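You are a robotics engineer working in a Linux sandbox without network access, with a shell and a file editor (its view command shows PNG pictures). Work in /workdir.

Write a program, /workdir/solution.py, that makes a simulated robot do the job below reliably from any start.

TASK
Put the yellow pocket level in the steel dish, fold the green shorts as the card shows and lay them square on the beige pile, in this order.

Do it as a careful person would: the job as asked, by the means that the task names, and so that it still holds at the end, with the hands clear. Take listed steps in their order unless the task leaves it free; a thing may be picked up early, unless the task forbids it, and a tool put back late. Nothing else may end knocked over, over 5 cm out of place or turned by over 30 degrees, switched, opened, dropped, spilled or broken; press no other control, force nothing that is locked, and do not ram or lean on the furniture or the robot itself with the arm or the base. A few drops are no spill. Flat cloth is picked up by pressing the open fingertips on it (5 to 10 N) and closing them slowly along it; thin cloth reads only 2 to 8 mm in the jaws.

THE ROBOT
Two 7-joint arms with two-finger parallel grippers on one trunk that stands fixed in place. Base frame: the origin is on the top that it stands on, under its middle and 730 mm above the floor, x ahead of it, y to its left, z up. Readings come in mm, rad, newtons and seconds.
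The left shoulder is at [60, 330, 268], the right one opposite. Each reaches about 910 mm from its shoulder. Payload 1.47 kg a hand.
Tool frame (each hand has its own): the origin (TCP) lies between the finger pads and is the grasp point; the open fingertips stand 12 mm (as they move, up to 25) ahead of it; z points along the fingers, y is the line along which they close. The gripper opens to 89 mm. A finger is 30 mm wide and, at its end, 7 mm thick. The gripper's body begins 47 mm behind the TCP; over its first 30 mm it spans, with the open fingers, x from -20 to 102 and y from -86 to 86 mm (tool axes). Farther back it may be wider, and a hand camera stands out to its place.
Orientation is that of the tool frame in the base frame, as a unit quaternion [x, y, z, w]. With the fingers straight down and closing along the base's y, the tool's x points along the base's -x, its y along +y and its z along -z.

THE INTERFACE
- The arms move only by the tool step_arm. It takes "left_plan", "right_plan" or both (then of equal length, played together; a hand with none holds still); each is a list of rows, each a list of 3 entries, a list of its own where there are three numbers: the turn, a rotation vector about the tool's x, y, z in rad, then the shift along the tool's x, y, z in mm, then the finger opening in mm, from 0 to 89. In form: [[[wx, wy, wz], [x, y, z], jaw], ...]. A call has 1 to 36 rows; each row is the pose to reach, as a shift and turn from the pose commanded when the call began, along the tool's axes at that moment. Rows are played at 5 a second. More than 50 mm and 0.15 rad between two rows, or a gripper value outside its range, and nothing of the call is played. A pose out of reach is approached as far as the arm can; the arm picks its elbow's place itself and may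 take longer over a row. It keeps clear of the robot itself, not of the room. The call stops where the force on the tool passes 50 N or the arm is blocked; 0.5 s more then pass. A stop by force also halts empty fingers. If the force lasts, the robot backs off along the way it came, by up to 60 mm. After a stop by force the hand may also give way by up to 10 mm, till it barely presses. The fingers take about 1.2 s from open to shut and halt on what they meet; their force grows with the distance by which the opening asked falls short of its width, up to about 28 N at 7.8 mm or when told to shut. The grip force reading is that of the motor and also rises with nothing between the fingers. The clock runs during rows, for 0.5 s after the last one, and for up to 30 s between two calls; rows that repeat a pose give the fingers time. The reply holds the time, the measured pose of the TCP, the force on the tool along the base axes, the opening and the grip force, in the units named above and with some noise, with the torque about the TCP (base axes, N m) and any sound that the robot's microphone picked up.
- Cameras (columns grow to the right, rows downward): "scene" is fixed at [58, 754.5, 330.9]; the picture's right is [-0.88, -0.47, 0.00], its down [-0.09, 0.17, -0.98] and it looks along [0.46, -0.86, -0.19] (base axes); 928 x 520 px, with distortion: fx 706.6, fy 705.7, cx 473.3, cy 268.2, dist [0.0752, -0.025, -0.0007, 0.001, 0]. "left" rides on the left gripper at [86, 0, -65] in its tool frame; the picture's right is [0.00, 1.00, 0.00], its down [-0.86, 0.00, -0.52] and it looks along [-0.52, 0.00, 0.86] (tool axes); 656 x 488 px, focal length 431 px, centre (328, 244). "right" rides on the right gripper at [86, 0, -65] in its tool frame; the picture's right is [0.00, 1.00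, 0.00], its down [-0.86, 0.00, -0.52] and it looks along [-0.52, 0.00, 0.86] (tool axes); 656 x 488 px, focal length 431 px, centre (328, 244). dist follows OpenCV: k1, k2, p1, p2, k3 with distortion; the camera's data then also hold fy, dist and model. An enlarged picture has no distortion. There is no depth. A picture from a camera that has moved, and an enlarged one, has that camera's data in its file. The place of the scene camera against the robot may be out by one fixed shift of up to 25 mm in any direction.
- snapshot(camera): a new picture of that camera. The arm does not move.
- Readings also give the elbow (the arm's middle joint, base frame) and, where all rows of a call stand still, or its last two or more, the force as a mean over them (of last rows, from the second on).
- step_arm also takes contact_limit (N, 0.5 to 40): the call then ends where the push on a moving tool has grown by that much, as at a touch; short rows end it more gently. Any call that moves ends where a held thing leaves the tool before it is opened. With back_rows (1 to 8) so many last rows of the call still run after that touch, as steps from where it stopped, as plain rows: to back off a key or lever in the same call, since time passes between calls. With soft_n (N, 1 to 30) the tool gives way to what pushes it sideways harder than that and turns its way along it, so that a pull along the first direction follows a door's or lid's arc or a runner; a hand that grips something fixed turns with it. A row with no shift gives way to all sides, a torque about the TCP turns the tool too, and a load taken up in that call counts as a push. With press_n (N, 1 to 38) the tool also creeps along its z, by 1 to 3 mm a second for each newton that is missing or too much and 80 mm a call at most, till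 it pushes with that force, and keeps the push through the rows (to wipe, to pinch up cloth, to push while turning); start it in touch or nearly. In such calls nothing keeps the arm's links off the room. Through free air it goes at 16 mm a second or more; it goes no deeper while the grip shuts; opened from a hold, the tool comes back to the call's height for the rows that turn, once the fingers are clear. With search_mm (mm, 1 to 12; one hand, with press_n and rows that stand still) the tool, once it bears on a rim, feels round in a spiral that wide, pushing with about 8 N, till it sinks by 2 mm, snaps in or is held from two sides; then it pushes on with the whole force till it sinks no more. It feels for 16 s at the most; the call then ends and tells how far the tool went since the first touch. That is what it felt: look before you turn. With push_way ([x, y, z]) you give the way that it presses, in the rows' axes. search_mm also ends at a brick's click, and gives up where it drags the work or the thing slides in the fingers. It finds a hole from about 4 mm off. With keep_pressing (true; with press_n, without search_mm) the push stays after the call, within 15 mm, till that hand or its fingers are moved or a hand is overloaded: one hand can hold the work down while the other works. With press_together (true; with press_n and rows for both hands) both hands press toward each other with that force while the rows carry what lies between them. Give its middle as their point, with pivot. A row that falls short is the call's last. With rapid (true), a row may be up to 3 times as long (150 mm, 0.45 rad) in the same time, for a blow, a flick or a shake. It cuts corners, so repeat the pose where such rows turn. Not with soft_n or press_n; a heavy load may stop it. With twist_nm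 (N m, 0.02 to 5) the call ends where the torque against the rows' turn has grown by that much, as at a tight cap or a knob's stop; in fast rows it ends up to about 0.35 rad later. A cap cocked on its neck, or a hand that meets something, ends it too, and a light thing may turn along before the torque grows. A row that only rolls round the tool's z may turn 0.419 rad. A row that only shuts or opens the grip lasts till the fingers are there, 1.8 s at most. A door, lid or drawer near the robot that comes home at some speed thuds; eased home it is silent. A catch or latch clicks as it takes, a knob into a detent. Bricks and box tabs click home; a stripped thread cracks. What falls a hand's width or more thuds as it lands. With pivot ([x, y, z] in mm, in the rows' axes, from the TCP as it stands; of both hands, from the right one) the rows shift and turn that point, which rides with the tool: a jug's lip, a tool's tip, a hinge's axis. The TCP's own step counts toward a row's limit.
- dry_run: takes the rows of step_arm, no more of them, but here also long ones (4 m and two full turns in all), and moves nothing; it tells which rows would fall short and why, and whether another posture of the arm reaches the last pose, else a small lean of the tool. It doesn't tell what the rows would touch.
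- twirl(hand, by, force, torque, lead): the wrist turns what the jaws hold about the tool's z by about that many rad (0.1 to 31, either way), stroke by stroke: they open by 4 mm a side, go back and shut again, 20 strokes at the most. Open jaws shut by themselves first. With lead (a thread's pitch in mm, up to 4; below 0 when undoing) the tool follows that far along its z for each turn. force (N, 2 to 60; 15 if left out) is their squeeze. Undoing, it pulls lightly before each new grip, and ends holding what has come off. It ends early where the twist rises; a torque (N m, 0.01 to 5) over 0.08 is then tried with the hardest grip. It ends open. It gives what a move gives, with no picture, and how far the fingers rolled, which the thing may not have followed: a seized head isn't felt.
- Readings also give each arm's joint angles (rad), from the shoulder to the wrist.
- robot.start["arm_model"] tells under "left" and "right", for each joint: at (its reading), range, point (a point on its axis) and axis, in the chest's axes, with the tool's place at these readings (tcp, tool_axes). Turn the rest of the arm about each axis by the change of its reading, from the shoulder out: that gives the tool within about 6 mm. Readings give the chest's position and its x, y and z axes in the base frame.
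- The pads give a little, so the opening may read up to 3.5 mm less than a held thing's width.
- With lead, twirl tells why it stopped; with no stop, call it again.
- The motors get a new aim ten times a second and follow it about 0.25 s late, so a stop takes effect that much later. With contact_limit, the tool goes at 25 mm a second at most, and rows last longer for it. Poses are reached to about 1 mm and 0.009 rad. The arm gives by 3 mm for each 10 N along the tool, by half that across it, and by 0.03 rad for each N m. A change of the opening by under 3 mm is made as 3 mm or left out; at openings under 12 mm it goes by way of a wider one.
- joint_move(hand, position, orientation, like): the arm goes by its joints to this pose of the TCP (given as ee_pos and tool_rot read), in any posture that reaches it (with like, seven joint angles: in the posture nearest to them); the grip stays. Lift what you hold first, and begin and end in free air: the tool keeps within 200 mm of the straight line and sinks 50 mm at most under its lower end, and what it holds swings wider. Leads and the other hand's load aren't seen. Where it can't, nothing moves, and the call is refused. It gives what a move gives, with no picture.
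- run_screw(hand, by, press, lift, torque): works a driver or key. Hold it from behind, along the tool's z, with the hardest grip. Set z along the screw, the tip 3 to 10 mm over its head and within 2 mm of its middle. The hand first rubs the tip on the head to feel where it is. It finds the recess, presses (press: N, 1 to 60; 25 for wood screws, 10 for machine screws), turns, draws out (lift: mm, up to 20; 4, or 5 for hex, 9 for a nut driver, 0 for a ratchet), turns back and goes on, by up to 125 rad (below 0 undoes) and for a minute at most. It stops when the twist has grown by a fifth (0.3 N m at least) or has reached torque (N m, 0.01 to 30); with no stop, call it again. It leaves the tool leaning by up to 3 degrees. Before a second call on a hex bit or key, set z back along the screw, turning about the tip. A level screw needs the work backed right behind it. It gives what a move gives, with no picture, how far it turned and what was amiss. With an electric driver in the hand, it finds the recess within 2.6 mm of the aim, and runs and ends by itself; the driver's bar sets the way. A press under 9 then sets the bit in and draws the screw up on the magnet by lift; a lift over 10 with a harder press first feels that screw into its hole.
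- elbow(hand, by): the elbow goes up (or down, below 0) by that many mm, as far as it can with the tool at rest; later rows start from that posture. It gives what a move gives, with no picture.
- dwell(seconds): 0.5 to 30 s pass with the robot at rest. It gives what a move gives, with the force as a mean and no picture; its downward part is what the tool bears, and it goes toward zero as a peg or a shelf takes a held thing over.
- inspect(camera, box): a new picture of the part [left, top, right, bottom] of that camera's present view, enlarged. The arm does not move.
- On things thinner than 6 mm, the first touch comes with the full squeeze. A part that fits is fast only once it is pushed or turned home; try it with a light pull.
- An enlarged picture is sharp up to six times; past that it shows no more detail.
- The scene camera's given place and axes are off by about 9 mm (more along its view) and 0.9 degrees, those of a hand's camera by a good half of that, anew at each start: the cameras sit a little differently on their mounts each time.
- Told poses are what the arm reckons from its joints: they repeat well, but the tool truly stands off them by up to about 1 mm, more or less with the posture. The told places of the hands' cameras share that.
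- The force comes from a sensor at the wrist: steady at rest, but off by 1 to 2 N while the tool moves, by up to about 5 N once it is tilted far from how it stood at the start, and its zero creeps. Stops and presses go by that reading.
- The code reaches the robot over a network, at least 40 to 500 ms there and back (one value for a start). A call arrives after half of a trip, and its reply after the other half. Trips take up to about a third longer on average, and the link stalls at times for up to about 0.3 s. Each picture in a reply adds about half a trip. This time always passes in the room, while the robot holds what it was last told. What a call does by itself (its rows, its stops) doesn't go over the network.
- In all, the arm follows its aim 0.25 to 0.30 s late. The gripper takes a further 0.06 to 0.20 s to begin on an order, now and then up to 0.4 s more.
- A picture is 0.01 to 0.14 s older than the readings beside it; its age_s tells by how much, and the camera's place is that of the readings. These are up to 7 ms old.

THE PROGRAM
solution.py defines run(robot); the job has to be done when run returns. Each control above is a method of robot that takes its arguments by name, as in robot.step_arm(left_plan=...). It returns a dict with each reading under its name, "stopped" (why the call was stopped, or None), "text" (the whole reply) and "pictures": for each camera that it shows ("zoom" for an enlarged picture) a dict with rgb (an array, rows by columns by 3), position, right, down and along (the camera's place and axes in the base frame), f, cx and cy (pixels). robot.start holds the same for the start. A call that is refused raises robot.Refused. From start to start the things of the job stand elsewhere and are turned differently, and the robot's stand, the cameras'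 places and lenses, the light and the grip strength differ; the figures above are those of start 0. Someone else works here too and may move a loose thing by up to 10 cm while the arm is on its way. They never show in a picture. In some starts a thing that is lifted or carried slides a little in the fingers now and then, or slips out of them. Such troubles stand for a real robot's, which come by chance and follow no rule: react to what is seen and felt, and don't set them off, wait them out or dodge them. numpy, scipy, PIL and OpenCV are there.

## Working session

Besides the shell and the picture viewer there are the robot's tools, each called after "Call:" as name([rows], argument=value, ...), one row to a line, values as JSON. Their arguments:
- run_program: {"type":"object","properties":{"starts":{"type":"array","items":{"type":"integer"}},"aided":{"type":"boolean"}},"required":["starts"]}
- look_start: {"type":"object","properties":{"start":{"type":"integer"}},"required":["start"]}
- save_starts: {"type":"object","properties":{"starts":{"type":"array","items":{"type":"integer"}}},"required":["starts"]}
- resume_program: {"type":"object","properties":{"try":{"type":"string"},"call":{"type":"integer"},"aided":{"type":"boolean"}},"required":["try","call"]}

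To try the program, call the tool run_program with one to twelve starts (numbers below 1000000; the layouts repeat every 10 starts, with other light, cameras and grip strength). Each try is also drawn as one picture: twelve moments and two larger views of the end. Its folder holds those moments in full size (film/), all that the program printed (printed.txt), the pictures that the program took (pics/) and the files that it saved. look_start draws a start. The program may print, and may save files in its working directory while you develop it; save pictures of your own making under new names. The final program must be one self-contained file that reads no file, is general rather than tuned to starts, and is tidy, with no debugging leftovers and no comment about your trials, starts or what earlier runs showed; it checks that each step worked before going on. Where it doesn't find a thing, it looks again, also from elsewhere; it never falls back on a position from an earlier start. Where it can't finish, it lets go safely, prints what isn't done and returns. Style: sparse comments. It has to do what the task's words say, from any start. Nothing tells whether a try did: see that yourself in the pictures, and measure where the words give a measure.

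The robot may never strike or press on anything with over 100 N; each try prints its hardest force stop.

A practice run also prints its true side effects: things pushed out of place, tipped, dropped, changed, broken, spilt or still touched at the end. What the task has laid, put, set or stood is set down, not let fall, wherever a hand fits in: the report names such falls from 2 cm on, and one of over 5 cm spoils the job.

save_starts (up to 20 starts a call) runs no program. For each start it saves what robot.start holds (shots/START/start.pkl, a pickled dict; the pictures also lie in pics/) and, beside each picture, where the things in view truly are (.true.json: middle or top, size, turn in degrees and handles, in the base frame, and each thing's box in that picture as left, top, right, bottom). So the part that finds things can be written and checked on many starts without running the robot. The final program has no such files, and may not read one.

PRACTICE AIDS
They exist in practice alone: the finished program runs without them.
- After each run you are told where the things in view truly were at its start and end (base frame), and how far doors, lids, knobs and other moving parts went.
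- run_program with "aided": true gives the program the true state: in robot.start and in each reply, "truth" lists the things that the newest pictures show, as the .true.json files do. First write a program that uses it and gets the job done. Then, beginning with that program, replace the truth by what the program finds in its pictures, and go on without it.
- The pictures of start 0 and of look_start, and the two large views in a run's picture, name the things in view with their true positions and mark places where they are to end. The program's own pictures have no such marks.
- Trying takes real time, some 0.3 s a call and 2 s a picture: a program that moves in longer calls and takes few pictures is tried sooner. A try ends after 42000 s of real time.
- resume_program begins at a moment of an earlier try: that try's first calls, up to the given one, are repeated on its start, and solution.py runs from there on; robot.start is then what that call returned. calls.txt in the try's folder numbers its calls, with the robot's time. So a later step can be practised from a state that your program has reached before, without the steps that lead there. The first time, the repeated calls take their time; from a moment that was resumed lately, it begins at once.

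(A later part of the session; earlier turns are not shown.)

```bash
cd /workdir; cat dev/vis0.py dev/e8.py dev/variants.py
```

```text
def chroma(rgb):
    im = cv2.GaussianBlur(rgb.astype(np.float32), (0, 0), 1.0) + 6
    a, b, v = np.log(im[..., 0] / im[..., 1]), np.log(im[..., 2] / im[..., 1]), im.mean(-1)
    plain = (np.abs(a) < 0.25) & (np.abs(b) < 0.25) & (v < 250)
    plain &= v > np.percentile(v[plain], 60)
    return a - np.median(a[plain]), b - np.median(b[plain]), v / np.median(v[plain])


def green_of(view):
    a, b, v = chroma(view.rgb)
    return (-a - 0.4 * b > 0.1) & (a < -0.005) & (b < -0.09) & ((v > 0.2) | (b < -0.3))


def outline(view, z=6.0, near_to=None):
    m = cv2.morphologyEx(green_of(view).astype(np.uint8), cv2.MORPH_OPEN, np.ones((3, 3)))
    c = max(cv2.findContours(m, cv2.RETR_EXTERNAL, cv2.CHAIN_APPROX_NONE)[0], key=cv2.contourArea)[:, 0]
    P = view.on_level(c, z)[:, :2]
    s = np.r_[0, np.cumsum(np.linalg.norm(np.diff(np.vstack([P, P[:1]]), axis=0), axis=1))]
    t = np.arange(0, s[-1], 2.0)
    P = np.stack([np.interp(t, s, np.r_[P[:, k], P[0, k]]) for k in (0, 1)], 1)
    return P if cv2.contourArea(P.astype(np.float32), True) > 0 else P[::-1]


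def bends(P, k=12):
    a, b = P - np.roll(P, k, 0), np.roll(P, -k, 0) - P
    return np.degrees(np.arctan2(a[:, 0] * b[:, 1] - a[:, 1] * b[:, 0], (a * b).sum(1)))


def corner_near(P, q, toward, r=70):
    t = bends(P)
    i = int(np.argmax(np.where(np.linalg.norm(P - q, axis=1) < r, t, -999)))
    n = len(P)
    opts = [(unit(P[(i + s * 30) % n] - P[i]), s) for s in (1, -1)]
    d, s = max(opts, key=lambda o: o[0] @ unit(toward - P[i]))
    return P[i], d, s * np.array([-d[1], d[0]])
import builtins
_log = open("log.txt", "w")
def print(*a):
    builtins.print(*a, file=_log, flush=True)

GHOST = False

def tip(jaw):
    return 25 - 13 * (jaw / 89.0) ** 2

def tr(A, tag=""):
    g = thing(A.last.get("truth") or A.truth, "green")
    if g: print("   T", tag, "c", g["centre"], "own", g["own_corners"], "neck", g["neck"], "top", g["top_z"], "open", g["lies_open"])
    return g

def near(A, h, xy, heading, period=180):
    b = A.chain[h].bearing(xy)
    return b + (heading - b + period / 2) % period - period / 2

def level_aided(A, truth):
    lv, dish = thing(truth, "level"), thing(truth, "dish")
    d = np.array((dish.get("top") or dish["centre"])[:2])
    for _ in range(5):
        p = np.array(lv["centre"][:2])
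        if np.linalg.norm(p - d) < 40: return
        A.jump("right", at(p, 150), tool(near(A, "right", p, lv["yaw"])))
        A.look("right"); lv = thing(A.truth, "level") or lv; p = np.array(lv["centre"][:2])
        R = tool(near(A, "right", p, lv["yaw"]))
        A.go({"right": (at(p, 80), R, 60)}, {"right": (at(p, 29), R, 60)}, hold=1)
        A.to("right", jaw=0); A.show("level")
        R = tool(near(A, "right", d, dish["yaw"] + 90))
        ok = A.go({"right": (at(p, 64),)}, {"right": (at(d, 64), R)}, {"right": (at(d, 34),)}, step=30, hold=1)
        A.to("right", jaw=50); A.to("right", at(A.pos("right"), 200), jaw=60); A.show("level placed")
        A.look("right"); lv = thing(A.truth, "level") or lv

def low(z):
    return max(z, 130) if GHOST else z

def pinch(A, grips, press=8, rows=5, floor=0):
    """grips: hand -> (xy, R, jaw). Hands are already above."""
    if GHOST:
        A.go({h: (at(xy, 130), R, 0) for h, (xy, R, jaw) in grips.items()}); return
    A.go({h: (at(xy, floor) - (tip(jaw) + 12) * R[:, 2], R, jaw) for h, (xy, R, jaw) in grips.items()}, step=40); A.show("low")
    A.play({h: [(A.pos(h), A.rot(h), j) for j in [jaw] * 2 + list(np.linspace(jaw, 0, rows + 1)[1:]) + [0]] for h, (xy, R, jaw) in grips.items()}, press_n=press); A.show("pinched")

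class Pair:
    def __init__(self, A, headings, span=None):
        self.A = A
        d = A.pos("left")[:2] - A.pos("right")[:2]
        self.span, self.axis = span or np.linalg.norm(d), angle(d)
        self.mid = (A.pos("left")[:2] + A.pos("right")[:2]) / 2
        self.delta = headings

    def pose(self, mid, z, axis, toward=(1, 0), by=0):
        return {h: (at(np.array(mid) + SIDE[h] * self.span / 2 * way(axis), low(z)), swung(tool(axis + self.delta[h]), toward, by)) for h in HANDS}

    def tauten(self, mid, z, axis, most, want=2.0):
        A = self.A
        for _ in range(5):
            t = (A.force("right") - A.force("left"))[:2] @ way(axis) / 2
            if t > want or self.span >= most or GHOST: break
            self.span = min(most, self.span + (20 if t < 1 else 8))
            A.go(self.pose(mid, z, axis)); A.show("span %d" % self.span)

def release(A, hands, jaw=40, up=120, back=(0, 0)):
    A.go(*[{h: (None, None, jaw) for h in hands}] * 3, {h: (A.pos(h) - 50 * A.rot(h)[:, 2],) for h in hands}, {h: (A.pos(h) + at(back, up), None, 89) for h in hands}); A.show("free")

def overview(A, xy, tag, z=660):
    A.jump("right", [260, -380, 380], tool(0))
    A.jump("left", *A.aim(at(xy, z), at(xy, 0), (1, 0, 0)))
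    v = A.look("left"); tr(A, tag)
    cv2.imwrite(tag + ".png", rectified(v, xy, 0, 350, 1.0)[:, :, ::-1])
    return v

def rectified(view, centre, theta, half, mm, z=8.0, image=None):
    s = np.arange(half, -half, -mm)
    U, V = np.meshgrid(s, s, indexing="ij")
    P = np.array(centre[:2]) + U[..., None] * way(theta) + V[..., None] * way(theta + 90)
    px = view.pixel(np.dstack([P, np.full_like(U, z)])).astype(np.float32)
    return cv2.remap(view.rgb if image is None else image, px[..., 0], px[..., 1], cv2.INTER_LINEAR)

def corner_at(P, i):
    n = len(P)
    return P[i], unit(P[(i + 25) % n] - P[(i + 4) % n]), unit(P[(i - 25) % n] - P[(i - 4) % n])

def corner_by(P, q, r=40):
    return corner_at(P, int(np.argmax(np.where(np.linalg.norm(P - q, axis=1) < r, bends(P), -999))))

def extreme(P, d):
    return corner_by(P, P[np.argmax(P @ way(d))], 25)

def perp(v):
    return np.array([-v[1], v[0]])

def seam_grips(first, last, along, inset):
    """Two corners of an edge, taken counter-clockwise: the points to pinch and the edge's way at each."""
    e = unit(last[0] - first[0])
    out = []
    for T, d, s in ((first[0], first[1], 1), (last[0], -last[2], -1)):
        d = d if d @ e > 0.75 else e
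        out.append((T + s * along * d + inset * perp(d), angle(d)))
    return out

def run(robot):
    A = Arms(robot)
    k = variant(robot)
    sequential = k % 3 == 2
    inset, jaw = [(18, 64), (28, 56)][k % 2]
    profile = [[(200, 600)], [(190, 595), (290, 470), (290, 330)], [(190, 595), (280, 335)]][k // 4]
    short, roll3 = [(0, 0), (10, 0), (20, 0), (10, 20)][(k + k // 4) % 4]
    print("variant", k, "sequential", sequential, "grip", inset, jaw, "profile", profile, "C", short, roll3)
    A.jump("left", [300, 400, 400], tool(0))
    if not GHOST: level_aided(A, robot.start["truth"])
    v = overview(A, [310, 150], "A", 520); g = tr(A)
    P = outline(v, 6)
    c = np.array(g["centre"][:2])
    grips = {}
    for h, q, d in (("right", c + [156, -50], 20), ("left", c + [-47, 132], 26)):
        T, e1, e2 = corner_by(P, q, 25)
        m = unit(e1 + e2)
        grips[h] = T + d * m, tool(angle(-m)), 60
        print("corner", h, T, angle(-m))
    A.jump("left", at(grips["left"][0], 170), grips["left"][1]); A.jump("right", at(grips["right"][0], 170), grips["right"][1])
    if sequential:
        pinch(A, {"right": grips["right"]})
        A.go({"right": (at(A.pos("right"), low(100)),)}, {"right": ([420, -60, 250], tool(-60))})
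        if not GHOST:
            T, e1, e2 = corner_by(outline(A.look("left"), 5), grips["left"][0], 50); m = unit(e1 + e2)
            grips["left"] = T + 30 * m, tool(angle(-m)), 60
            A.go({"left": (at(grips["left"][0], 120), grips["left"][1])})
        pinch(A, {"left": grips["left"]})
    else:
        pinch(A, grips)
    S = Pair(A, {"right": 180, "left": 0}, 540)
    A.go({h: (at(A.pos(h), max(A.pos(h)[2], low(110))),) for h in HANDS}, S.pose([330, 20], 480, 100), hold=1); A.show("hung 1")
    S.tauten([330, 20], 480, 100, 620, 2.5)
    A.look("scene"); A.look("right"); A.look("left"); tr(A)
    S.span -= 10
    A.go(S.pose([230, -50], 465, 90), S.pose([230, -50], 440, 90),
         {"right": ([450, -60, 220], tool(-45)), "left": ([270, 370, 220], tool(105))},
         {"right": ([570, 110, low(35)], tool(0)), "left": ([290, 400, low(55)], tool(120))}); A.show("laid 1")
    W = A.pos("right")[:2]
    release(A, HANDS)
    P = outline(overview(A, [350, 100], "B"), 6)
    W1, H1 = corner_by(P, W + [15, 0], 45), extreme(P, -125)
    if GHOST: W1, H1 = (np.array([585., 115]), way(127), way(217)), (np.array([230., -150]), way(37), way(120))
    (ph, ah), (pw, aw) = seam_grips(H1, W1, 22, inset)
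    print("W1", W1[0], aw, "H1", H1[0], ah, np.linalg.norm(W1[0] - H1[0]))
    grips = {"left": (pw, tool(aw + 180), jaw), "right": (ph, tool(ah), jaw)}
    for h in HANDS: A.jump(h, at(grips[h][0], 170), grips[h][1]); A.look(h)
    pinch(A, grips)
    S = Pair(A, {"right": 0, "left": 180}); S.span = min(S.span, 400)
    A.go({h: (at(A.pos(h), low(110)),) for h in HANDS}, S.pose([260, 10], 605, 90), hold=1); A.show("hung 2")
    S.tauten([260, 10], 605, 90, 460)
    A.look("scene"); A.look("right"); A.look("left"); tr(A)
    A.go(*[S.pose([x, 10], z, 90) for x, z in profile + [(535, 75), (572, 33)]]); A.show("laid 2")
    ends = {h: A.pos(h)[:2] for h in HANDS}
    release(A, HANDS)
    P = outline(overview(A, [350, 40], "C"), 6)
    W1, H1 = corner_by(P, ends["left"] + [18, 22], 40), corner_by(P, ends["right"] + [18, -22], 40)
    W2, H2 = extreme(P, 120), extreme(P, -172)
    if GHOST: W1, H1, W2, H2 = (np.array([590., 240]), way(165), way(-90)), (np.array([590., -220]), way(90), way(175)), (np.array([272., 325]), way(-120), way(-15)), (np.array([180., -50]), way(-35), way(60))
    (pw, aw), (ph, ah) = seam_grips(W2, H2, 22, inset)
    print("W1", W1[0], "H1", H1[0], "W2", W2[0], aw, "H2", H2[0], ah, np.linalg.norm(W2[0] - H2[0]))
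    grips = {"left": (pw, tool(aw), jaw), "right": (ph, tool(ah + 180), jaw)}
    for h in HANDS: A.jump(h, at(grips[h][0], 170), grips[h][1]); A.look(h)
    pinch(A, grips)
    e = unit(W1[0] - H1[0]); theta = angle(e) - 15
    b = way(theta + 90)
    end = {"left": W1[0] - 22 * e + (inset + short) * perp(e), "right": H1[0] + 22 * e + (inset + short) * perp(e)}
    r = {"left": 170 - inset, "right": 290 - inset}
    apex = {h: at(end[h] + (r[h] - short) * b, r[h]) for h in HANDS}
    hd = {"left": 180, "right": 0}
    A.go({h: (at(A.pos(h), low(70)),) for h in HANDS}, {h: (apex[h], tool(theta + hd[h])) for h in HANDS}, step=36); A.show("apex")
    A.look("scene"); A.look("right"); A.look("left")
    A.go({h: (at(end[h] + 30 * b, low(65)), swung(tool(angle(e) + hd[h]), -b, roll3)) for h in HANDS}, {h: (at(end[h], low(36)),) for h in HANDS}, step=36); A.show("laid 3")
    release(A, HANDS)
    P = outline(overview(A, [400, 40], "D"), 8)

    if GHOST: P = np.array([W1[0], H1[0], [340, -190], [430, 282]]); P = np.vstack([np.linspace(P[i - 1], P[i], 200) for i in range(4)])
    a = way(theta)
    u, w = P @ a, P @ b
    line = np.percentile(u, 96) - 268
    band = w[np.abs(u - line) < 12]
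    pl, pr = line * a + (band.max() - 26) * b, line * a + (band.min() + 30) * b
    print("D grips", pl, pr, "length", np.ptp(u), "width", np.ptp(w), np.ptp(band))
    if np.ptp(band) < 215 or np.ptp(band) > 310: return
    djaw = [80, 60][k // 2 % 2]
    grips = {"left": (pl, tool(theta - 90), djaw), "right": (pr, tool(theta - 90, np.clip((pr[0] - 535) * 0.6, 0, 30)), djaw)}
    for h in ("right", "left"): A.jump(h, at(grips[h][0], 170), grips[h][1])
    pinch(A, grips, press=9, rows=6)
    D = Pair(A, {"right": 180, "left": 180})
    A.go({h: (A.pos(h) + [0, 0, 60],) for h in HANDS}, D.pose([420, 100], 340, 125), D.pose([440, 250], 345, 92), hold=1); A.show("hung 4")
    D.tauten([440, 250], 345, 92, D.span + 25)
    A.look("scene"); A.look("right"); tr(A)
    end = np.array([215, 275 + D.span / 2])
    A.go(D.pose(end + [255, 0], 345, 92), D.pose(end + [255, 0], 335, 92), D.pose(end + [40, 0], 110, 92), D.pose(end, 72, 92)); A.show("laid 4")
    A.to("right", at(A.pos("right"), low(42)))
    release(A, HANDS, back=(40, -40))
    overview(A, [300, 420], "E")
VARIANT = {(366.7, -138.5, 328.6): 0, (373.2, -119.3, 308.5): 1, (369.6, -129.0, 351.6): 2, (424.3, -184.7, 308.6): 3, (373.1, -118.9, 361.2): 4, (379.3, -97.3, 331.0): 5, (369.0, -130.2, 304.6): 6, (362.2, -149.5, 343.1): 7, (428.8, -173.7, 256.4): 8, (431.4, -166.7, 281.4): 9, (373.7, -118.9, 358.3): 10, (426.4, -180.1, 278.6): 11}
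def variant(robot):
    p = np.array(robot.start['right_ee_pos'])
    return VARIANT[min(VARIANT, key=lambda k: np.linalg.norm(p - k))]
```

```bash
cd /workdir; cat dev/mont.py; cat dev/lay.py; ls runs/015_start6 runs/015_start6/pics | head -80; cat runs/015_start6/log.txt | head -80
```

```text
import sys,cv2,numpy as np,os
def mont(files,out,cols=3,w=656):
    ims=[]
    for f in files:
        i=cv2.imread(f)
        i=cv2.resize(i,(w,int(i.shape[0]*w/i.shape[1])),interpolation=cv2.INTER_AREA)
        p=f.split('/')
        cv2.putText(i,(p[-3] if len(p)>2 else '')+' '+p[-1][:-4],(4,14),0,0.45,(0,0,255),1)
        ims.append(i)
    h=max(i.shape[0] for i in ims)
    ims=[cv2.copyMakeBorder(i,0,h-i.shape[0],0,0,0) for i in ims]
    while len(ims)%cols: ims.append(np.zeros_like(ims[0]))
    cv2.imwrite(out,np.vstack([np.hstack(ims[k:k+cols]) for k in range(0,len(ims),cols)]))
if __name__=='__main__':
    mont(sys.argv[3:],'/workdir/tmp/a.png',int(sys.argv[1]),int(sys.argv[2]))
import json, numpy as np, cv2
# pile centre, psi; card centre, yaw; dish centre, yaw; heap; right edge; far edge
L={0:((345,255),-5,(612,145),-95,(407,-601),(326,-117),-740,720),
1:((227,604),-5,(542,535),-85,(140,-160),(303,218),-380,685),
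2:((326,499),-14,(626,422),-94,(266,-310),(338,153),-430,720),
3:((355,509),-8,(622,508),-90,(318,-234),(294,156),-430,720),
4:((185,595),22,(561,528),-87,(386,-208),(293,217),-390,685),
5:((355,545),17,(645,479),-91,(186,-99),(339,148),-430,720),
6:((182,597),-8,(570,542),-92,(323,-267),(302,158),-380,685),
7:((310,507),-4,(630,470),-92,(330,-230),(361,179),-430,720),
8:((369,318),0,(620,200),-90,(400,-306),(338,-16),-580,720),
9:((306,510),9,(616,419),-86,(313,-265),(316,119),-430,720)}
def dish_yaw(k):
    for t in json.load(open(f'/workdir/runs/010_start{20+k}/truth.json')):
        for e in t:
            if 'dish' in e['name']: return e['yaw']
def way(d): return np.array([np.cos(np.radians(d)),np.sin(np.radians(d))])
def box(P,c,yaw,sx,sy):
    q=np.abs(np.stack([(P-c)@way(yaw),(P-c)@way(yaw+90)],-1))-np.array([sx,sy])/2
    return np.linalg.norm(np.maximum(q,0),axis=-1)+np.minimum(q.max(-1),0)
def fields(k):
    p,psi,c,cy,d,h,re,fe=L[k]
    hard=lambda P: np.minimum.reduce([box(P,c,cy,420,161),box(P,d,dish_yaw(k),100,130),np.linalg.norm(P-[60,330],axis=-1)-63,np.linalg.norm(P-[60,-330],axis=-1)-63,np.linalg.norm(P,axis=-1)-55,fe-P[...,0],P[...,1]-re,P[...,0]+60])
    soft=lambda P: box(P,p,psi,270,305)
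    return hard,soft
if __name__=='__main__':
    half=np.array([[0,175],[-445,295],[-475,45],[-250,0]])
    poly=np.vstack([half,half[::-1]*[1,-1]]).astype('f4')
    g=np.mgrid[-480:1:15,-300:301:15].reshape(2,-1).T
    pts=np.array([q for q in g if cv2.pointPolygonTest(poly,(float(q[0]),float(q[1])),False)>=0]+list(poly),float)
    C=np.mgrid[200:520:15,-300:300:15].reshape(2,-1).T.astype(float)
    ths=list(range(-180,180,20))
    print('   ',*['%9d'%t for t in ths])
    for k in L:
        hard,soft=fields(k); row=[]
        X=np.mgrid[-300:1000:5,-900:900:5].transpose(1,2,0).astype(float); Hm,Sm=hard(X),soft(X)
        for th in ths:
            Q=(pts[:,:1]+250)*way(th)+pts[:,1:]*way(th+90)
            P=C[:,None]+Q[None]; i=((P-[-300,-900])/5).round().astype(int)
            h=Hm[i[...,0],i[...,1]].min(1); s=Sm[i[...,0],i[...,1]].min(1)
            j=np.argmax(np.minimum(h,10)*3+np.minimum(s,10)+0.1*np.minimum(h,s))
            row.append('%4d/%4d'%(h[j],s[j]))
        print('L%d '%k,*row)
runs/015_start6:
A.png
B.png
C.png
D.png
E.png
calls.txt
film
film.png
log.txt
pics
printed.txt
solution.py

runs/015_start6/pics:
000_left.json
000_left.png
000_right.json
000_right.png
000_scene.json
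000_scene.png
004_right.json
004_right.png
011_right.json
011_right.png
015_left.json
015_left.png
023_scene.json
023_scene.png
024_right.json
024_right.png
025_left.json
025_left.png
032_left.json
032_left.png
035_left.json
035_left.png
037_right.json
037_right.png
048_scene.json
048_scene.png
049_right.json
049_right.png
050_left.json
050_left.png
057_left.json
057_left.png
059_left.json
059_left.png
062_right.json
062_right.png
067_scene.json
067_scene.png
068_right.json
068_right.png
069_left.json
069_left.png
075_left.json
075_left.png
085_scene.json
085_scene.png
086_right.json
086_right.png
093_left.json
093_left.png
variant 0 sequential False grip 18 64 profile [(200, 600)] C 0 0
level t=10.6 real=57 | l [300, 400, 400] gap 88.8 F [0.3, -0.3, 0.3] | r [276, -66, 29] gap 18.1 F [0.1, 0.1, -0.1]
level placed t=16.5 real=100 | l [300, 400, 400] gap 88.8 F [0.3, -0.3, 0.4] | r [322, -267, 200] gap 60.5 F [0.2, 0.1, 0.2]
   T A c [302.0, 158.0, 27.0] own [[271.0, 183.0, 1.0], [240.0, 81.0, 1.0], [432.0, 109.0, 2.0], [342.0, 224.0, 1.0]] neck [396.0, 256.0, 1.0] top 97.0 open 0.24
   T  c [302.0, 158.0, 27.0] own [[271.0, 183.0, 1.0], [240.0, 81.0, 1.0], [432.0, 109.0, 2.0], [342.0, 224.0, 1.0]] neck [396.0, 256.0, 1.0] top 97.0 open 0.24
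corner right [453.8 108.3] -10.466168291377269
corner left [255.7 283.6] 89.79511170974042
low t=27.7 real=245 | l [256, 258, 32] gap 60.5 F [0.9, 0.2, 1.0] | r [434, 112, 32] gap 60.5 F [-0.1, -0.2, 0.5]
pinched t=33.1 real=973 | l [258, 257, 28] gap 10.5 F [0.6, 1.2, 10.1] | r [435, 112, 29] gap 6.1 F [-0.1, -0.8, 7.9]
hung 1 t=36.6 real=1255 | l [286, 285, 477] gap 6.7 F [1.1, -5.3, -1.3] | r [374, -242, 477] gap 4.8 F [-0.7, 4.9, -1.0]
   T  c [331.0, 10.0, 345.0] own [[275.0, 278.0, 355.0], [318.0, -95.0, 45.0], [374.0, -238.0, 449.0], [358.0, 30.0, 300.0]] neck [348.0, -101.0, 331.0] top 477.0 open 0.14
laid 1 t=41.9 real=1625 | l [287, 401, 52] gap 6.3 F [0.2, -0.7, 0.3] | r [569, 110, 32] gap 4.8 F [-0.9, -0.8, 3.1]
free t=45.9 real=1760 | l [288, 401, 172] gap 88.8 F [0.2, -0.5, 0.4] | r [568, 111, 150] gap 88.8 F [0.0, 0.0, -0.2]
   T B c [362.0, 148.0, 14.0] own [[285.0, 379.0, 1.0], [215.0, -134.0, 9.0], [568.0, 105.0, 2.0], [358.0, 156.0, 2.0]] neck [424.0, 60.0, 2.0] top 55.0 open 0.49
W1 [590.2 105.4] 57.844972223277566 H1 [ 206.7 -148.6] 2.797321544547752 460.07154596428904
low t=59.0 real=1848 | l [563, 97, 30] gap 63.6 F [0.1, -0.2, -0.2] | r [228, -129, 31] gap 63.6 F [-0.3, 0.1, 0.1]
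pinched t=64.4 real=2129 | l [564, 96, 29] gap 6.3 F [-0.9, 0.3, 8.6] | r [229, -128, 28] gap 10.5 F [-0.4, -1.1, 8.6]
hung 2 t=68.3 real=2255 | l [262, 210, 603] gap 4.0 F [0.2, -1.0, -1.7] | r [260, -187, 602] gap 10.1 F [-0.2, 0.6, -0.9]
span 420 t=69.1 real=2278 | l [263, 219, 603] gap 4.0 F [0.2, -1.0, -1.6] | r [260, -197, 602] gap 10.1 F [0.0, 1.0, -0.7]
span 428 t=70.0 real=2300 | l [263, 223, 603] gap 4.0 F [0.4, -1.2, -2.0] | r [260, -201, 602] gap 10.1 F [-0.3, 1.0, -0.7]
span 436 t=70.9 real=2324 | l [263, 227, 603] gap 4.0 F [0.1, -1.1, -1.2] | r [260, -205, 602] gap 10.1 F [-0.1, 1.3, -0.9]
span 444 t=71.8 real=2346 | l [263, 231, 602] gap 4.0 F [0.2, -2.2, -1.5] | r [261, -209, 602] gap 10.1 F [-0.2, 1.8, -0.9]
span 452 t=72.6 real=2368 | l [263, 234, 603] gap 4.0 F [0.1, -2.4, -1.6] | r [260, -213, 602] gap 10.1 F [-0.1, 2.3, -0.6]
   T  c [260.0, 89.0, 376.0] own [[243.0, 36.0, 36.0], [263.0, -218.0, 589.0], [264.0, 242.0, 576.0], [327.0, 278.0, 283.0]] neck [329.0, 226.0, 433.0] top 611.0 open 0.17
laid 2 t=77.6 real=2528 | l [573, 236, 32] gap 4.0 F [-1.1, -1.4, 4.1] | r [571, -216, 30] gap 10.1 F [-0.1, 1.7, 0.1]
free t=81.5 real=2655 | l [571, 236, 149] gap 88.0 F [0.4, -0.3, -0.1] | r [571, -217, 150] gap 88.0 F [0.2, 0.2, -0.1]
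   T C c [424.0, 89.0, 11.0] own [[164.0, 52.0, 1.0], [560.0, -219.0, 10.0], [565.0, 243.0, 15.0], [399.0, 294.0, 2.0]] neck [520.0, 263.0, 2.0] top 68.0 open 0.63
W1 [604.4 220.8] H1 [ 595.5 -216.8] W2 [376.5 313. ] -124.07438998756759 H2 [115.5  66.9] -105.33094728499049 358.66908248086526
low t=96.6 real=2716 | l [378, 284, 30] gap 64.0 F [0.5, -0.2, 0.6] | r [140, 84, 30] gap 63.6 F [-0.1, 0.2, 0.1]
pinched t=101.3 real=2889 | l [381, 284, 30] gap 7.6 F [1.3, -0.7, 7.9] | r [141, 85, 28] gap 9.2 F [2.3, 0.4, 6.9]
apex t=104.5 real=3005 | l [439, 243, 147] gap 5.7 F [0.3, -1.0, -0.2] | r [316, -120, 267] gap 2.7 F [0.1, 1.2, -0.8]
laid 3 t=107.9 real=3140 | l [586, 199, 36] gap 5.7 F [-3.7, 0.3, 12.5] | r [577, -196, 33] gap 3.1 F [-2.0, 0.7, 3.9]
free t=112.1 real=3309 | l [585, 200, 148] gap 88.0 F [0.2, -0.4, 0.1] | r [576, -195, 151] gap 87.1 F [-0.3, 0.3, 0.5]
   T D c [522.0, 29.0, 11.0] own [[540.0, -230.0, 27.0], [592.0, -216.0, 4.0], [571.0, 233.0, 7.0], [586.0, 215.0, 28.0]] neck [510.0, 260.0, 1.0] top 51.0 open 0.44
D grips [410.8  24.8] [591.9 -27.8] length 512.2011579507988 width 297.1922031801248 244.61412123747755
   refused it found no way there; nothing moved
   !! left hand : row 9 (row 9: the arm would meet the other arm; short by 41.0 mm and 0.052 rad)
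low t=124.0 real=3363 | l [387, 31, 257] gap 82.3 F [0.5, -0.2, 0.3] | r [584, -25, 76] gap 81.9 F [0.6, 1.3, 0.5]
pinched t=131.6 real=3576 | l [405, 28, 189] gap 0.0 F [-4.4, 0.8, 7.9] | r [612, -34, 33] gap 7.6 F [0.0, 2.1, 10.6]
   stopped: stopped in row 8 (left hand): the force on the tool passed its limit at 50 N (the readings are from after the stop) (hand on the other arm); the commanded pose is now the measured one
hung 4 t=133.7 real=3627 | l [386, 107, 312] gap 1.7 F [0.8, 0.3, 0.1] | r [496, -44, 139] gap 5.7 F [-6.6, -3.7, -1.5]
span 236 t=137.0 real=3717 | l [436, 368, 346] gap 0.0 F [0.3, -0.7, 0.0] | r [448, 134, 372] gap 5.7 F [-0.1, 0.1, -2.5]
span 241 t=137.9 real=3740 | l [436, 370, 346] gap 0.0 F [0.0, -0.4, 0.2] | r [449, 132, 372] gap 5.7 F [-0.1, 0.3, -2.4]
   T  c [444.0, 161.0, 195.0] own [[385.0, 86.0, 152.0], [425.0, 93.0, 179.0], [504.0, 122.0, 83.0], [525.0, 123.0, 151.0]] neck [502.0, 172.0, 32.0] top 371.0 open 0.13
laid 4 t=142.5 real=3849 | l [211, 513, 71] gap 0.0 F [0.2, -0.3, 0.2] | r [236, 287, 95] gap 5.7 F [0.1, 0.1, 0.4]
free t=146.3 real=3932 | l [251, 474, 192] gap 88.8 F [0.5, -0.1, 0.1] | r [272, 244, 185] gap 88.8 F [-0.1, 0.1, 0.2]
   T E c [343.0, 301.0, 28.0] own [[314.0, 238.0, 1.0], [333.0, 219.0, 10.0], [467.0, 241.0, 7.0], [426.0, 230.0, 34.0]] neck [523.0, 300.0, 10.0] top 81.0 open 0.2
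```

View /workdir/start0/pics/000_scene.png

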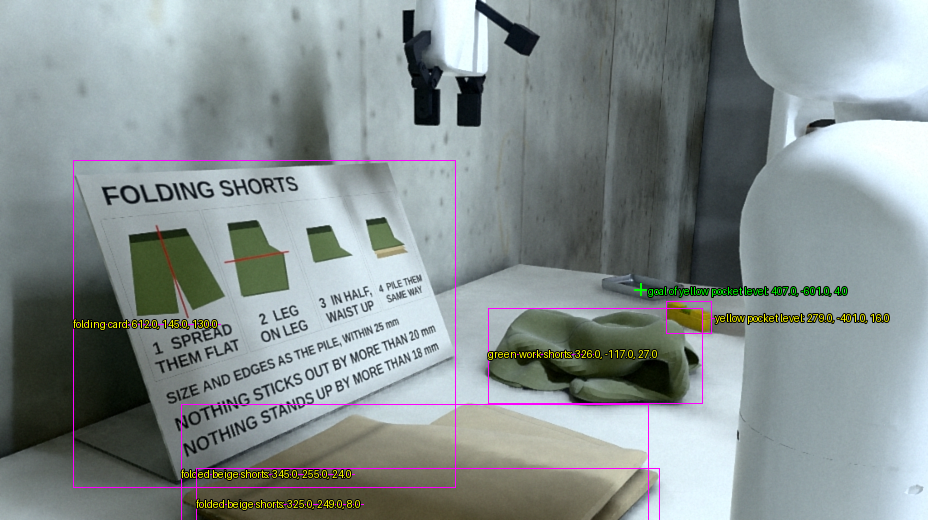

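```bash
cd /workdir; python3 dev/mont.py 4 480 $(for s in 6 16 26 36 46 56 66 76 86 96 106 116; do echo runs/015_start$s/B.png; done); cp tmp/a.png tmp/B.png; python3 dev/mont.py 4 480 $(for s in 6 16 26 36 46 56 66 76 86 96 106 116; do echo runs/015_start$s/C.png; done); cp tmp/a.png tmp/C.png; python3 dev/mont.py 2 700 runs/015_start6/A.png runs/015_start6/E.png
```

```text
(no output)
```

View /workdir/tmp/B.png

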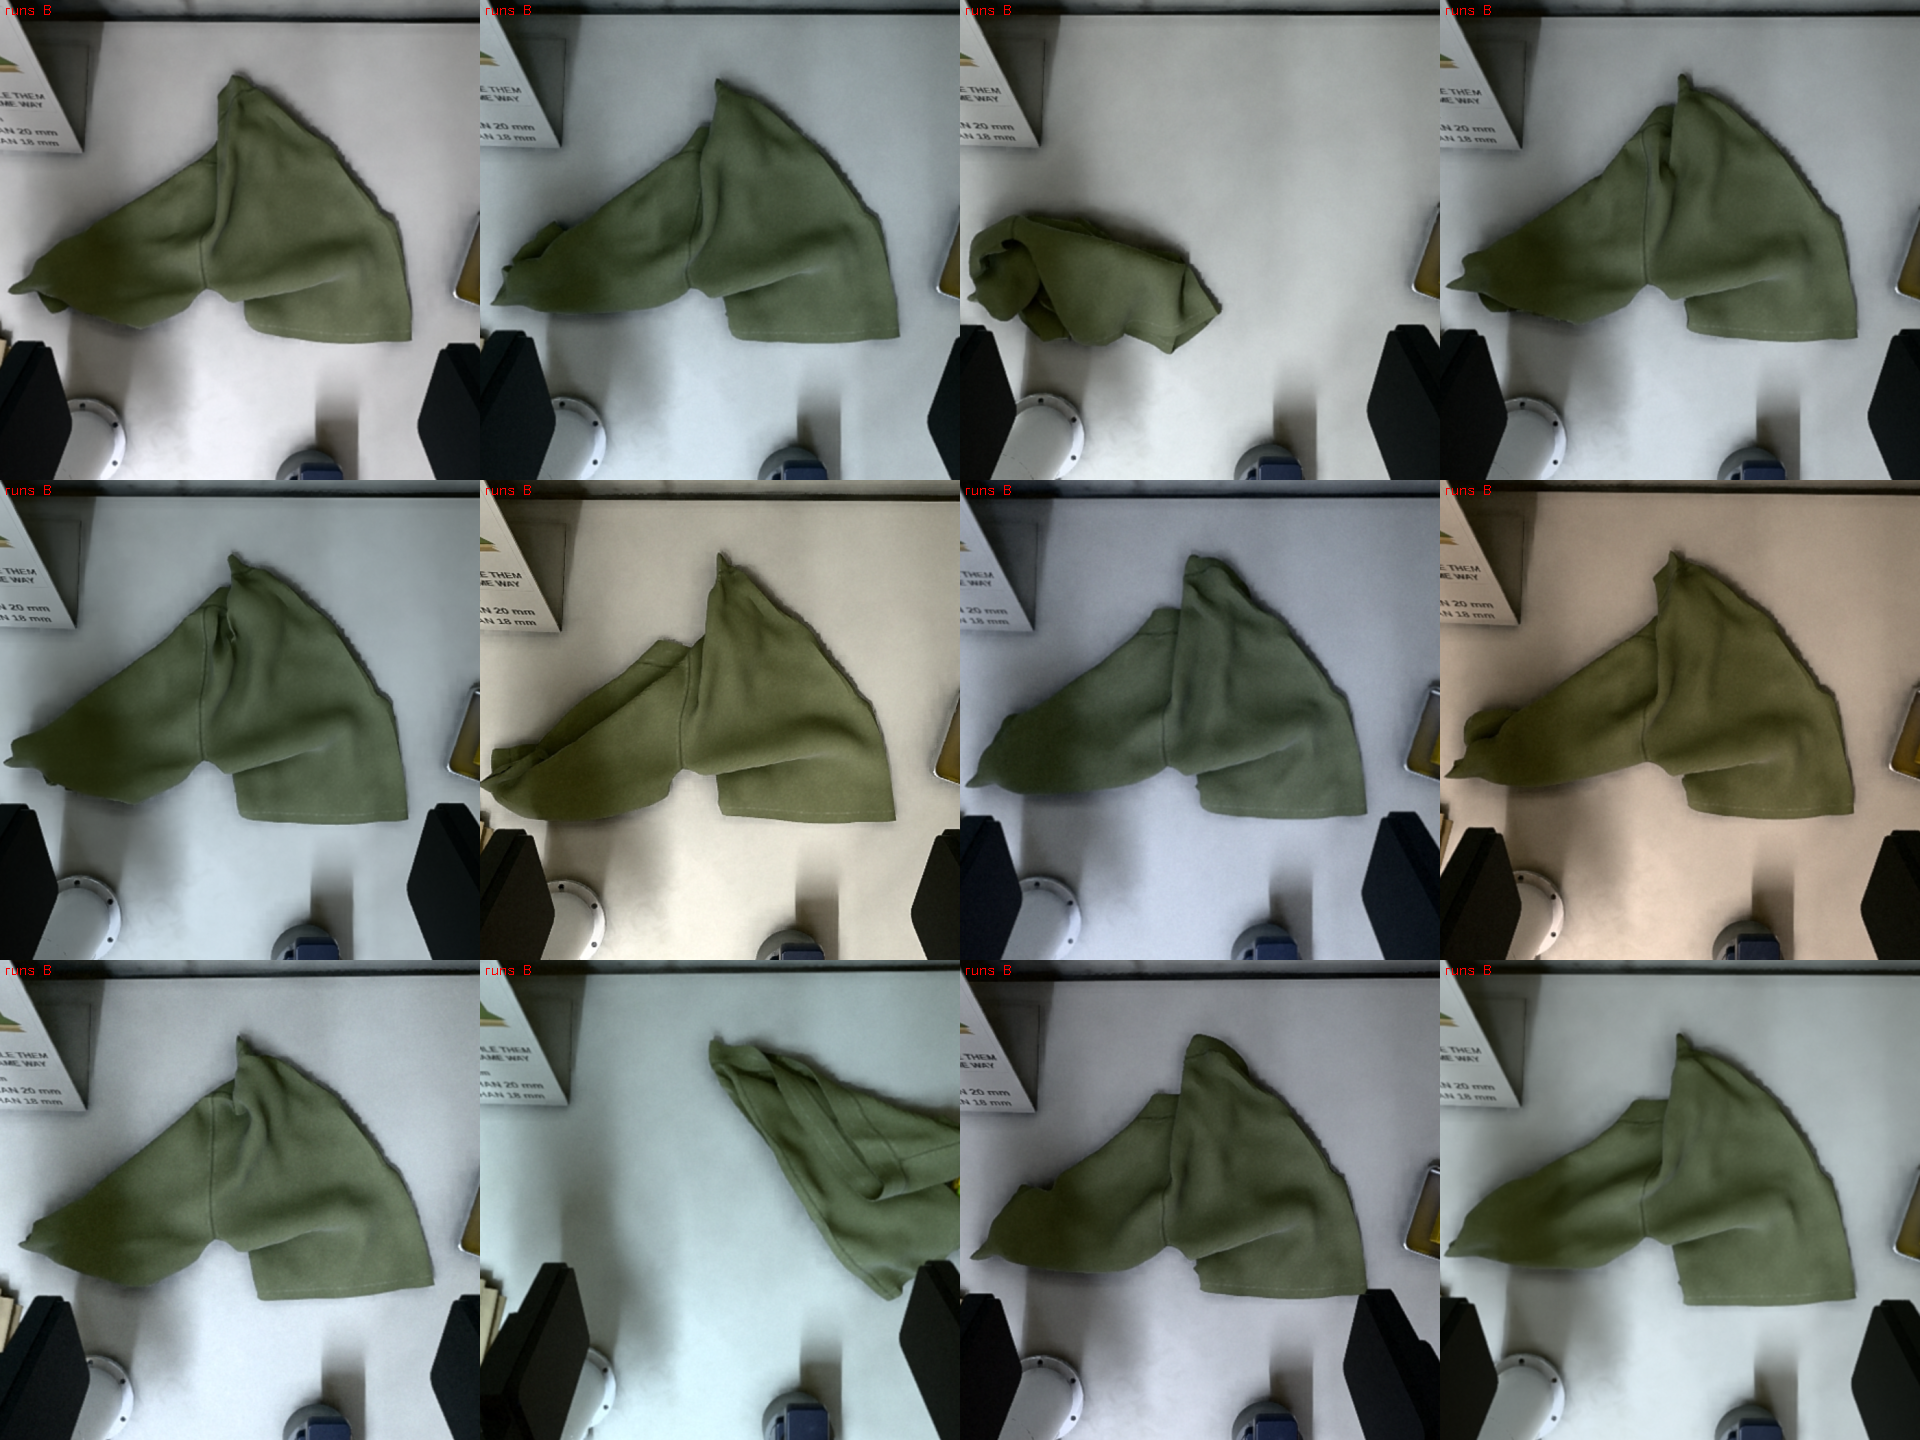

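View /workdir/tmp/C.png

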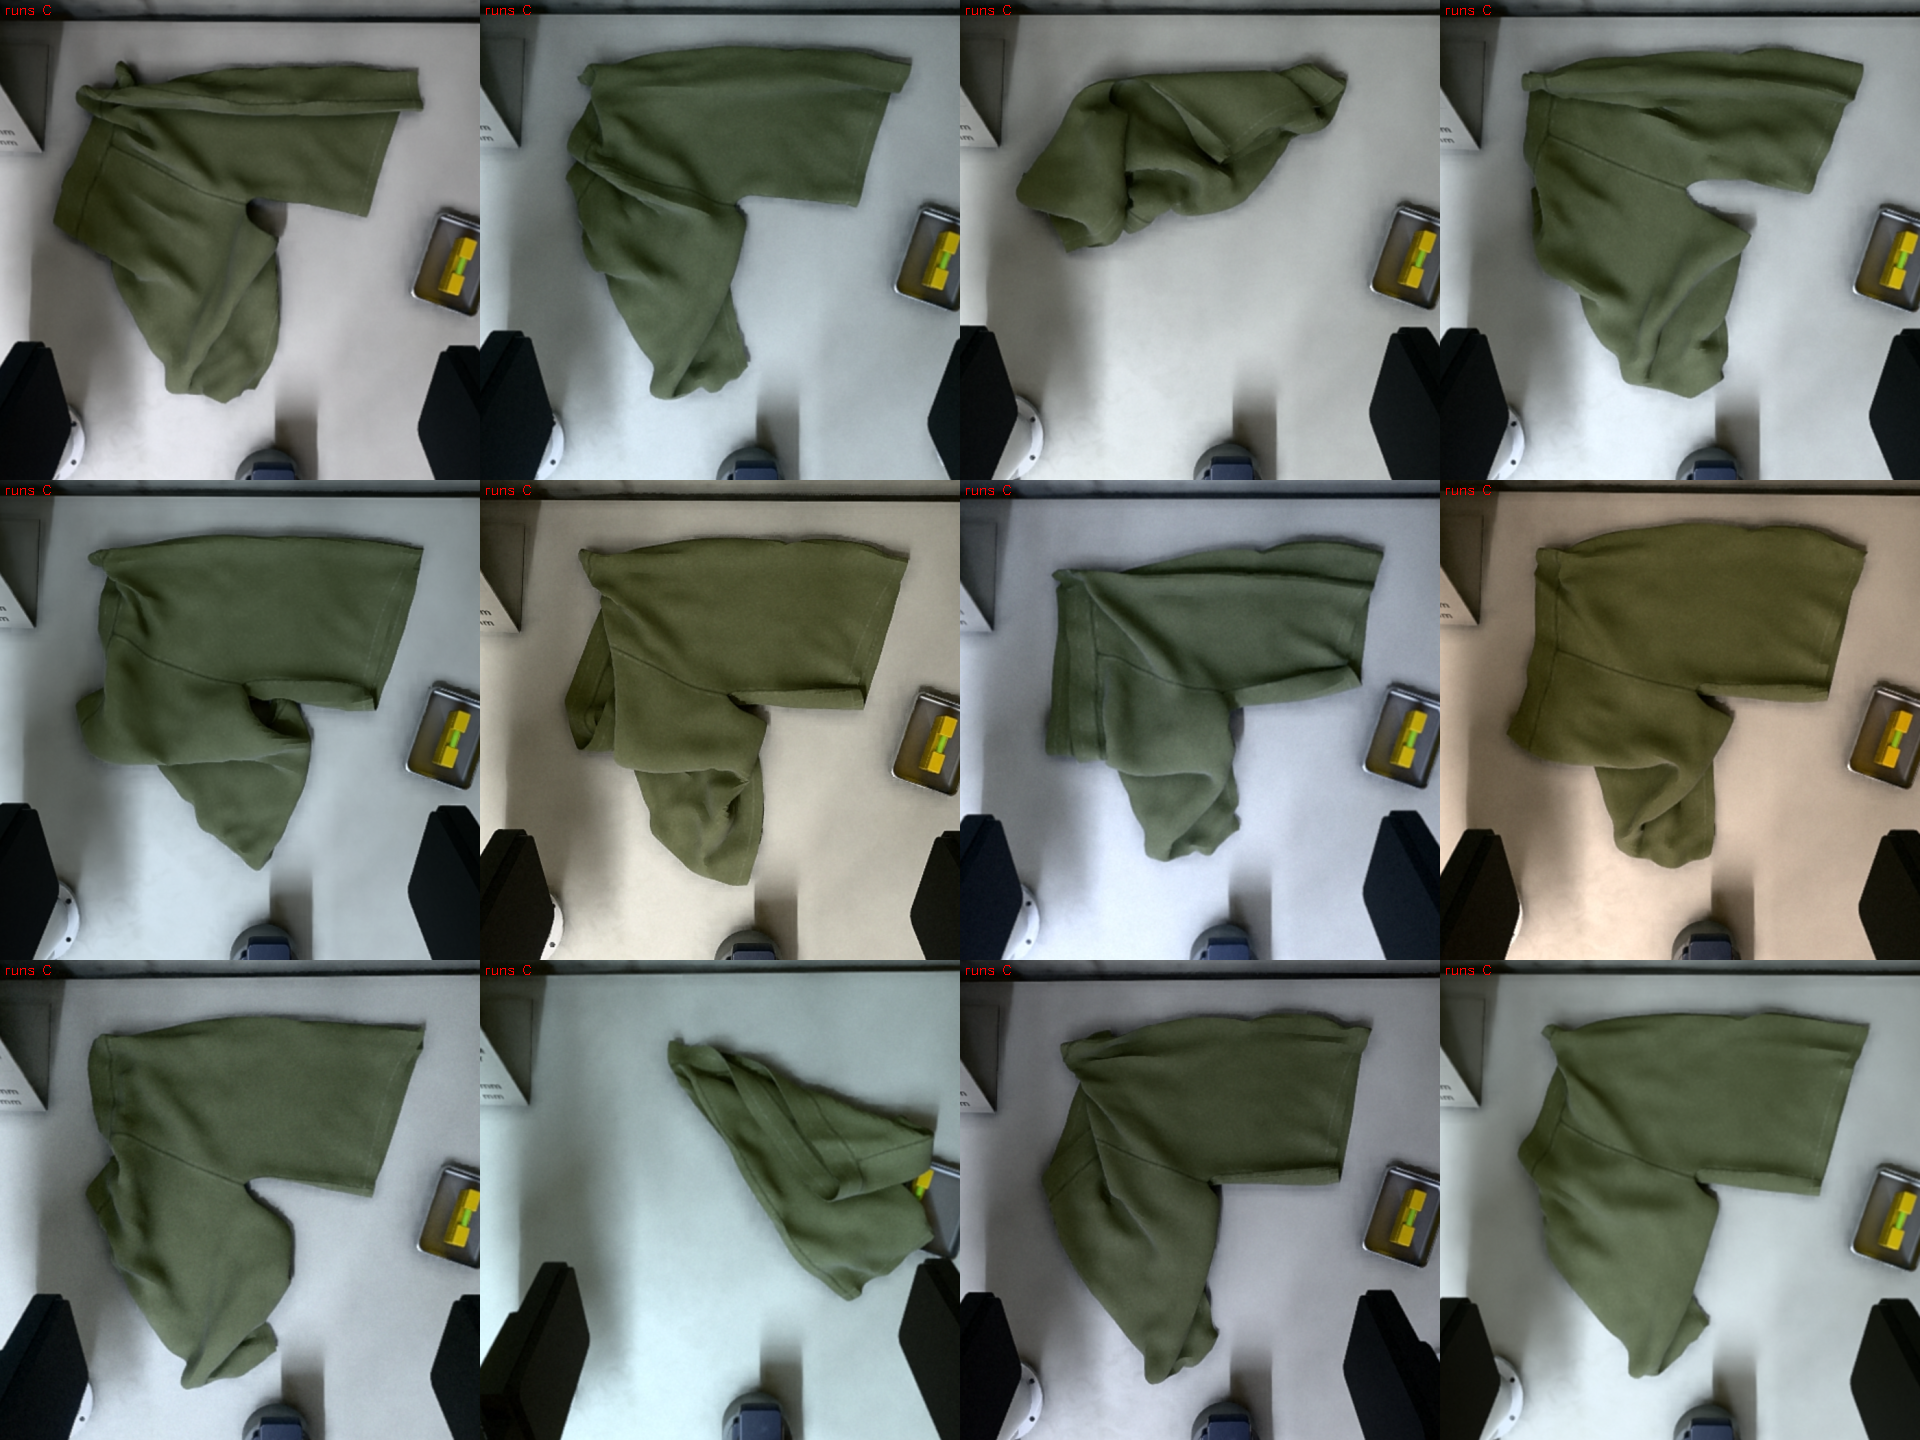

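View /workdir/tmp/a.png

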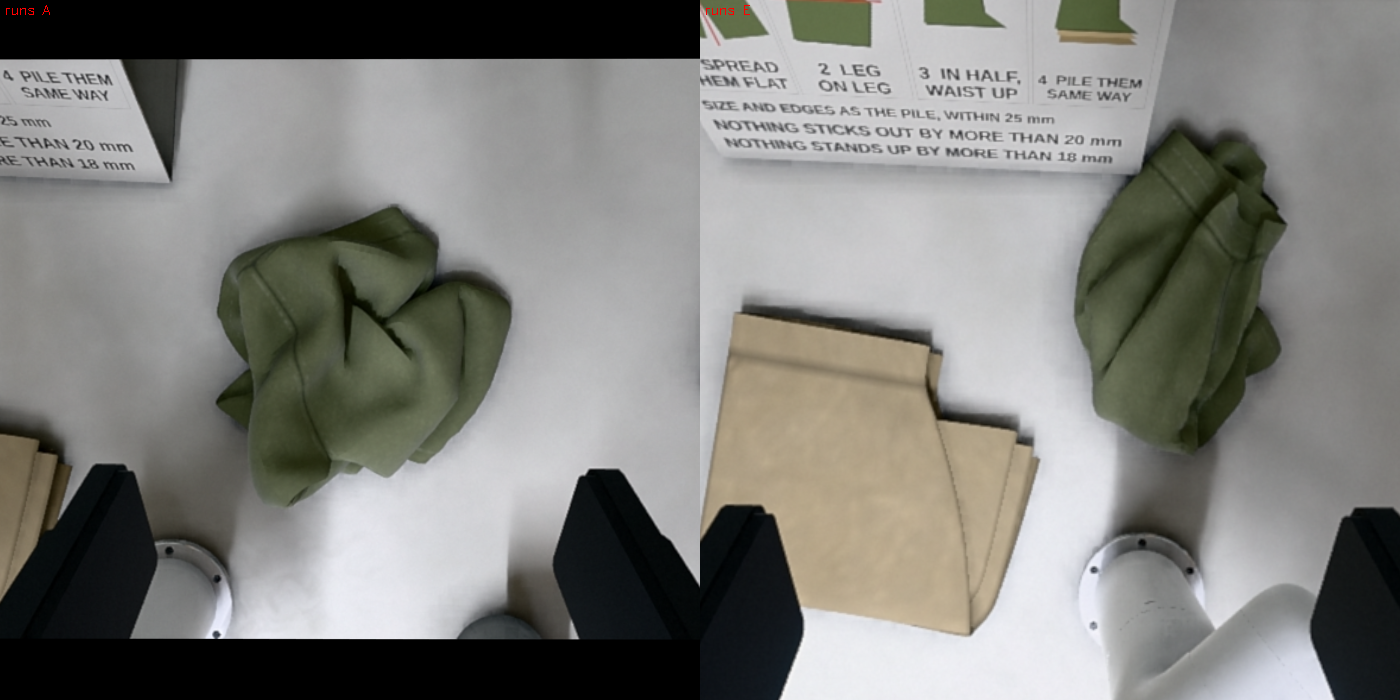

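```bash
cd /workdir; python3 dev/lay.py; ls runs/013_start6 runs/013_start16; python3 dev/mont.py 4 480 $(for s in 6 16 26 36 46 56 66 76 86 96 106 116; do ls runs/013_start$s/*.png | grep -v film | tail -1; done)
```

```text
         -180      -160      -140      -120      -100       -80       -60       -40       -20         0        20        40        60        80       100       120       140       160
L0   -25/ 105    3/  31    7/ -51  -15/  52    9/ 138  -13/ 157   -5/ -20  -10/  41   15/  43   15/  93   -7/ 117   -6/  12  -15/  74    6/ 131    7/ 103   11/  34   -2/  38   -9/ 141
L1     1/ 192   -4/   5   -5/   3   -3/  36   -7/  90   20/ 206   -3/ 189   -2/  77   10/ -31   10/ 155    9/ 165   15/ 148    6/  45    6/  97  -10/  62  -20/  29   10/  33   15/ 125
L2    11/  49   13/   3    9/ -65   15/  15   11/  82    5/   0    2/ -21   13/   9   14/  21    6/  61   -2/  18    8/  23   20/  61   15/ 106   26/  33   14/   5   -7/   8    9/ 117
L3     2/  -4   11/ -39   10/ -79    8/ -51    5/  17    5/  11   11/ -71    5/ -44    7/ -34   12/  -1  -18/  22   -3/  -4   12/ -16   13/  33    9/   0    9/ -34  -11/ -17   -2/  38
L4   -11/ 194   21/  72   10/   4    1/ -55   -7/  38  -15/ 137   -3/  88    0/  -2   14/  19   10/  11  -11/ 118  -17/  78    0/  26    4/ 104    6/ 121    7/  81    1/  23  -19/  88
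L5    -8/ 304  -15/   0  -43/  49   -7/ -53  -35/  24   -3/ 153   -7/  -7  -14/ -34   -8/ 207    0/ 169   -6/ 149   -3/  54  -10/  41   -7/ 273   -4/ -67  -30/ -18  -16/ -11  -20/  50
L6    18/ 204   32/  47    8/  -1    0/  40   -5/ 147   12/ 122    0/  77    5/ 100   37/  27   29/  59   -4/ 133    2/ 105   15/  68   36/  96   19/ 129   23/  59    1/  23   20/ 108
L7     1/   0    9/ -36   16/-103   -2/ -56   -2/  29    0/  23   10/ -55   -2/ -22   10/ -70   -1/  15  -18/  22  -12/  22    1/  11   -2/  53   12/  -8   10/ -42  -13/ -27   -8/  61
L8     0/-104  -46/ 120  -24/ -46  -19/ -19  -44/ 140  -20/ -39  -45/  30  -45/ 115  -45/  75  -20/ -14   -8/ -49  -41/ 114  -36/  70   -9/ -56  -25/  25  -29/  25  -30/  63  -43/  55
L9    15/  29    8/   0    8/ -85   -5/ -26   -7/  68    5/  31    8/ -14    1/  -3    9/ -22   -3/  38   -8/  53  -14/  24   -7/  64   -2/  34   25/  58    8/   6   -4/ -27  -16/ 112
runs/013_start16:
B.png
C.png
E.png
calls.txt
film
film.png
log.txt
pics
printed.txt
solution.py

runs/013_start6:
B.png
C.png
calls.txt
film
film.png
log.txt
pics
printed.txt
solution.py
```

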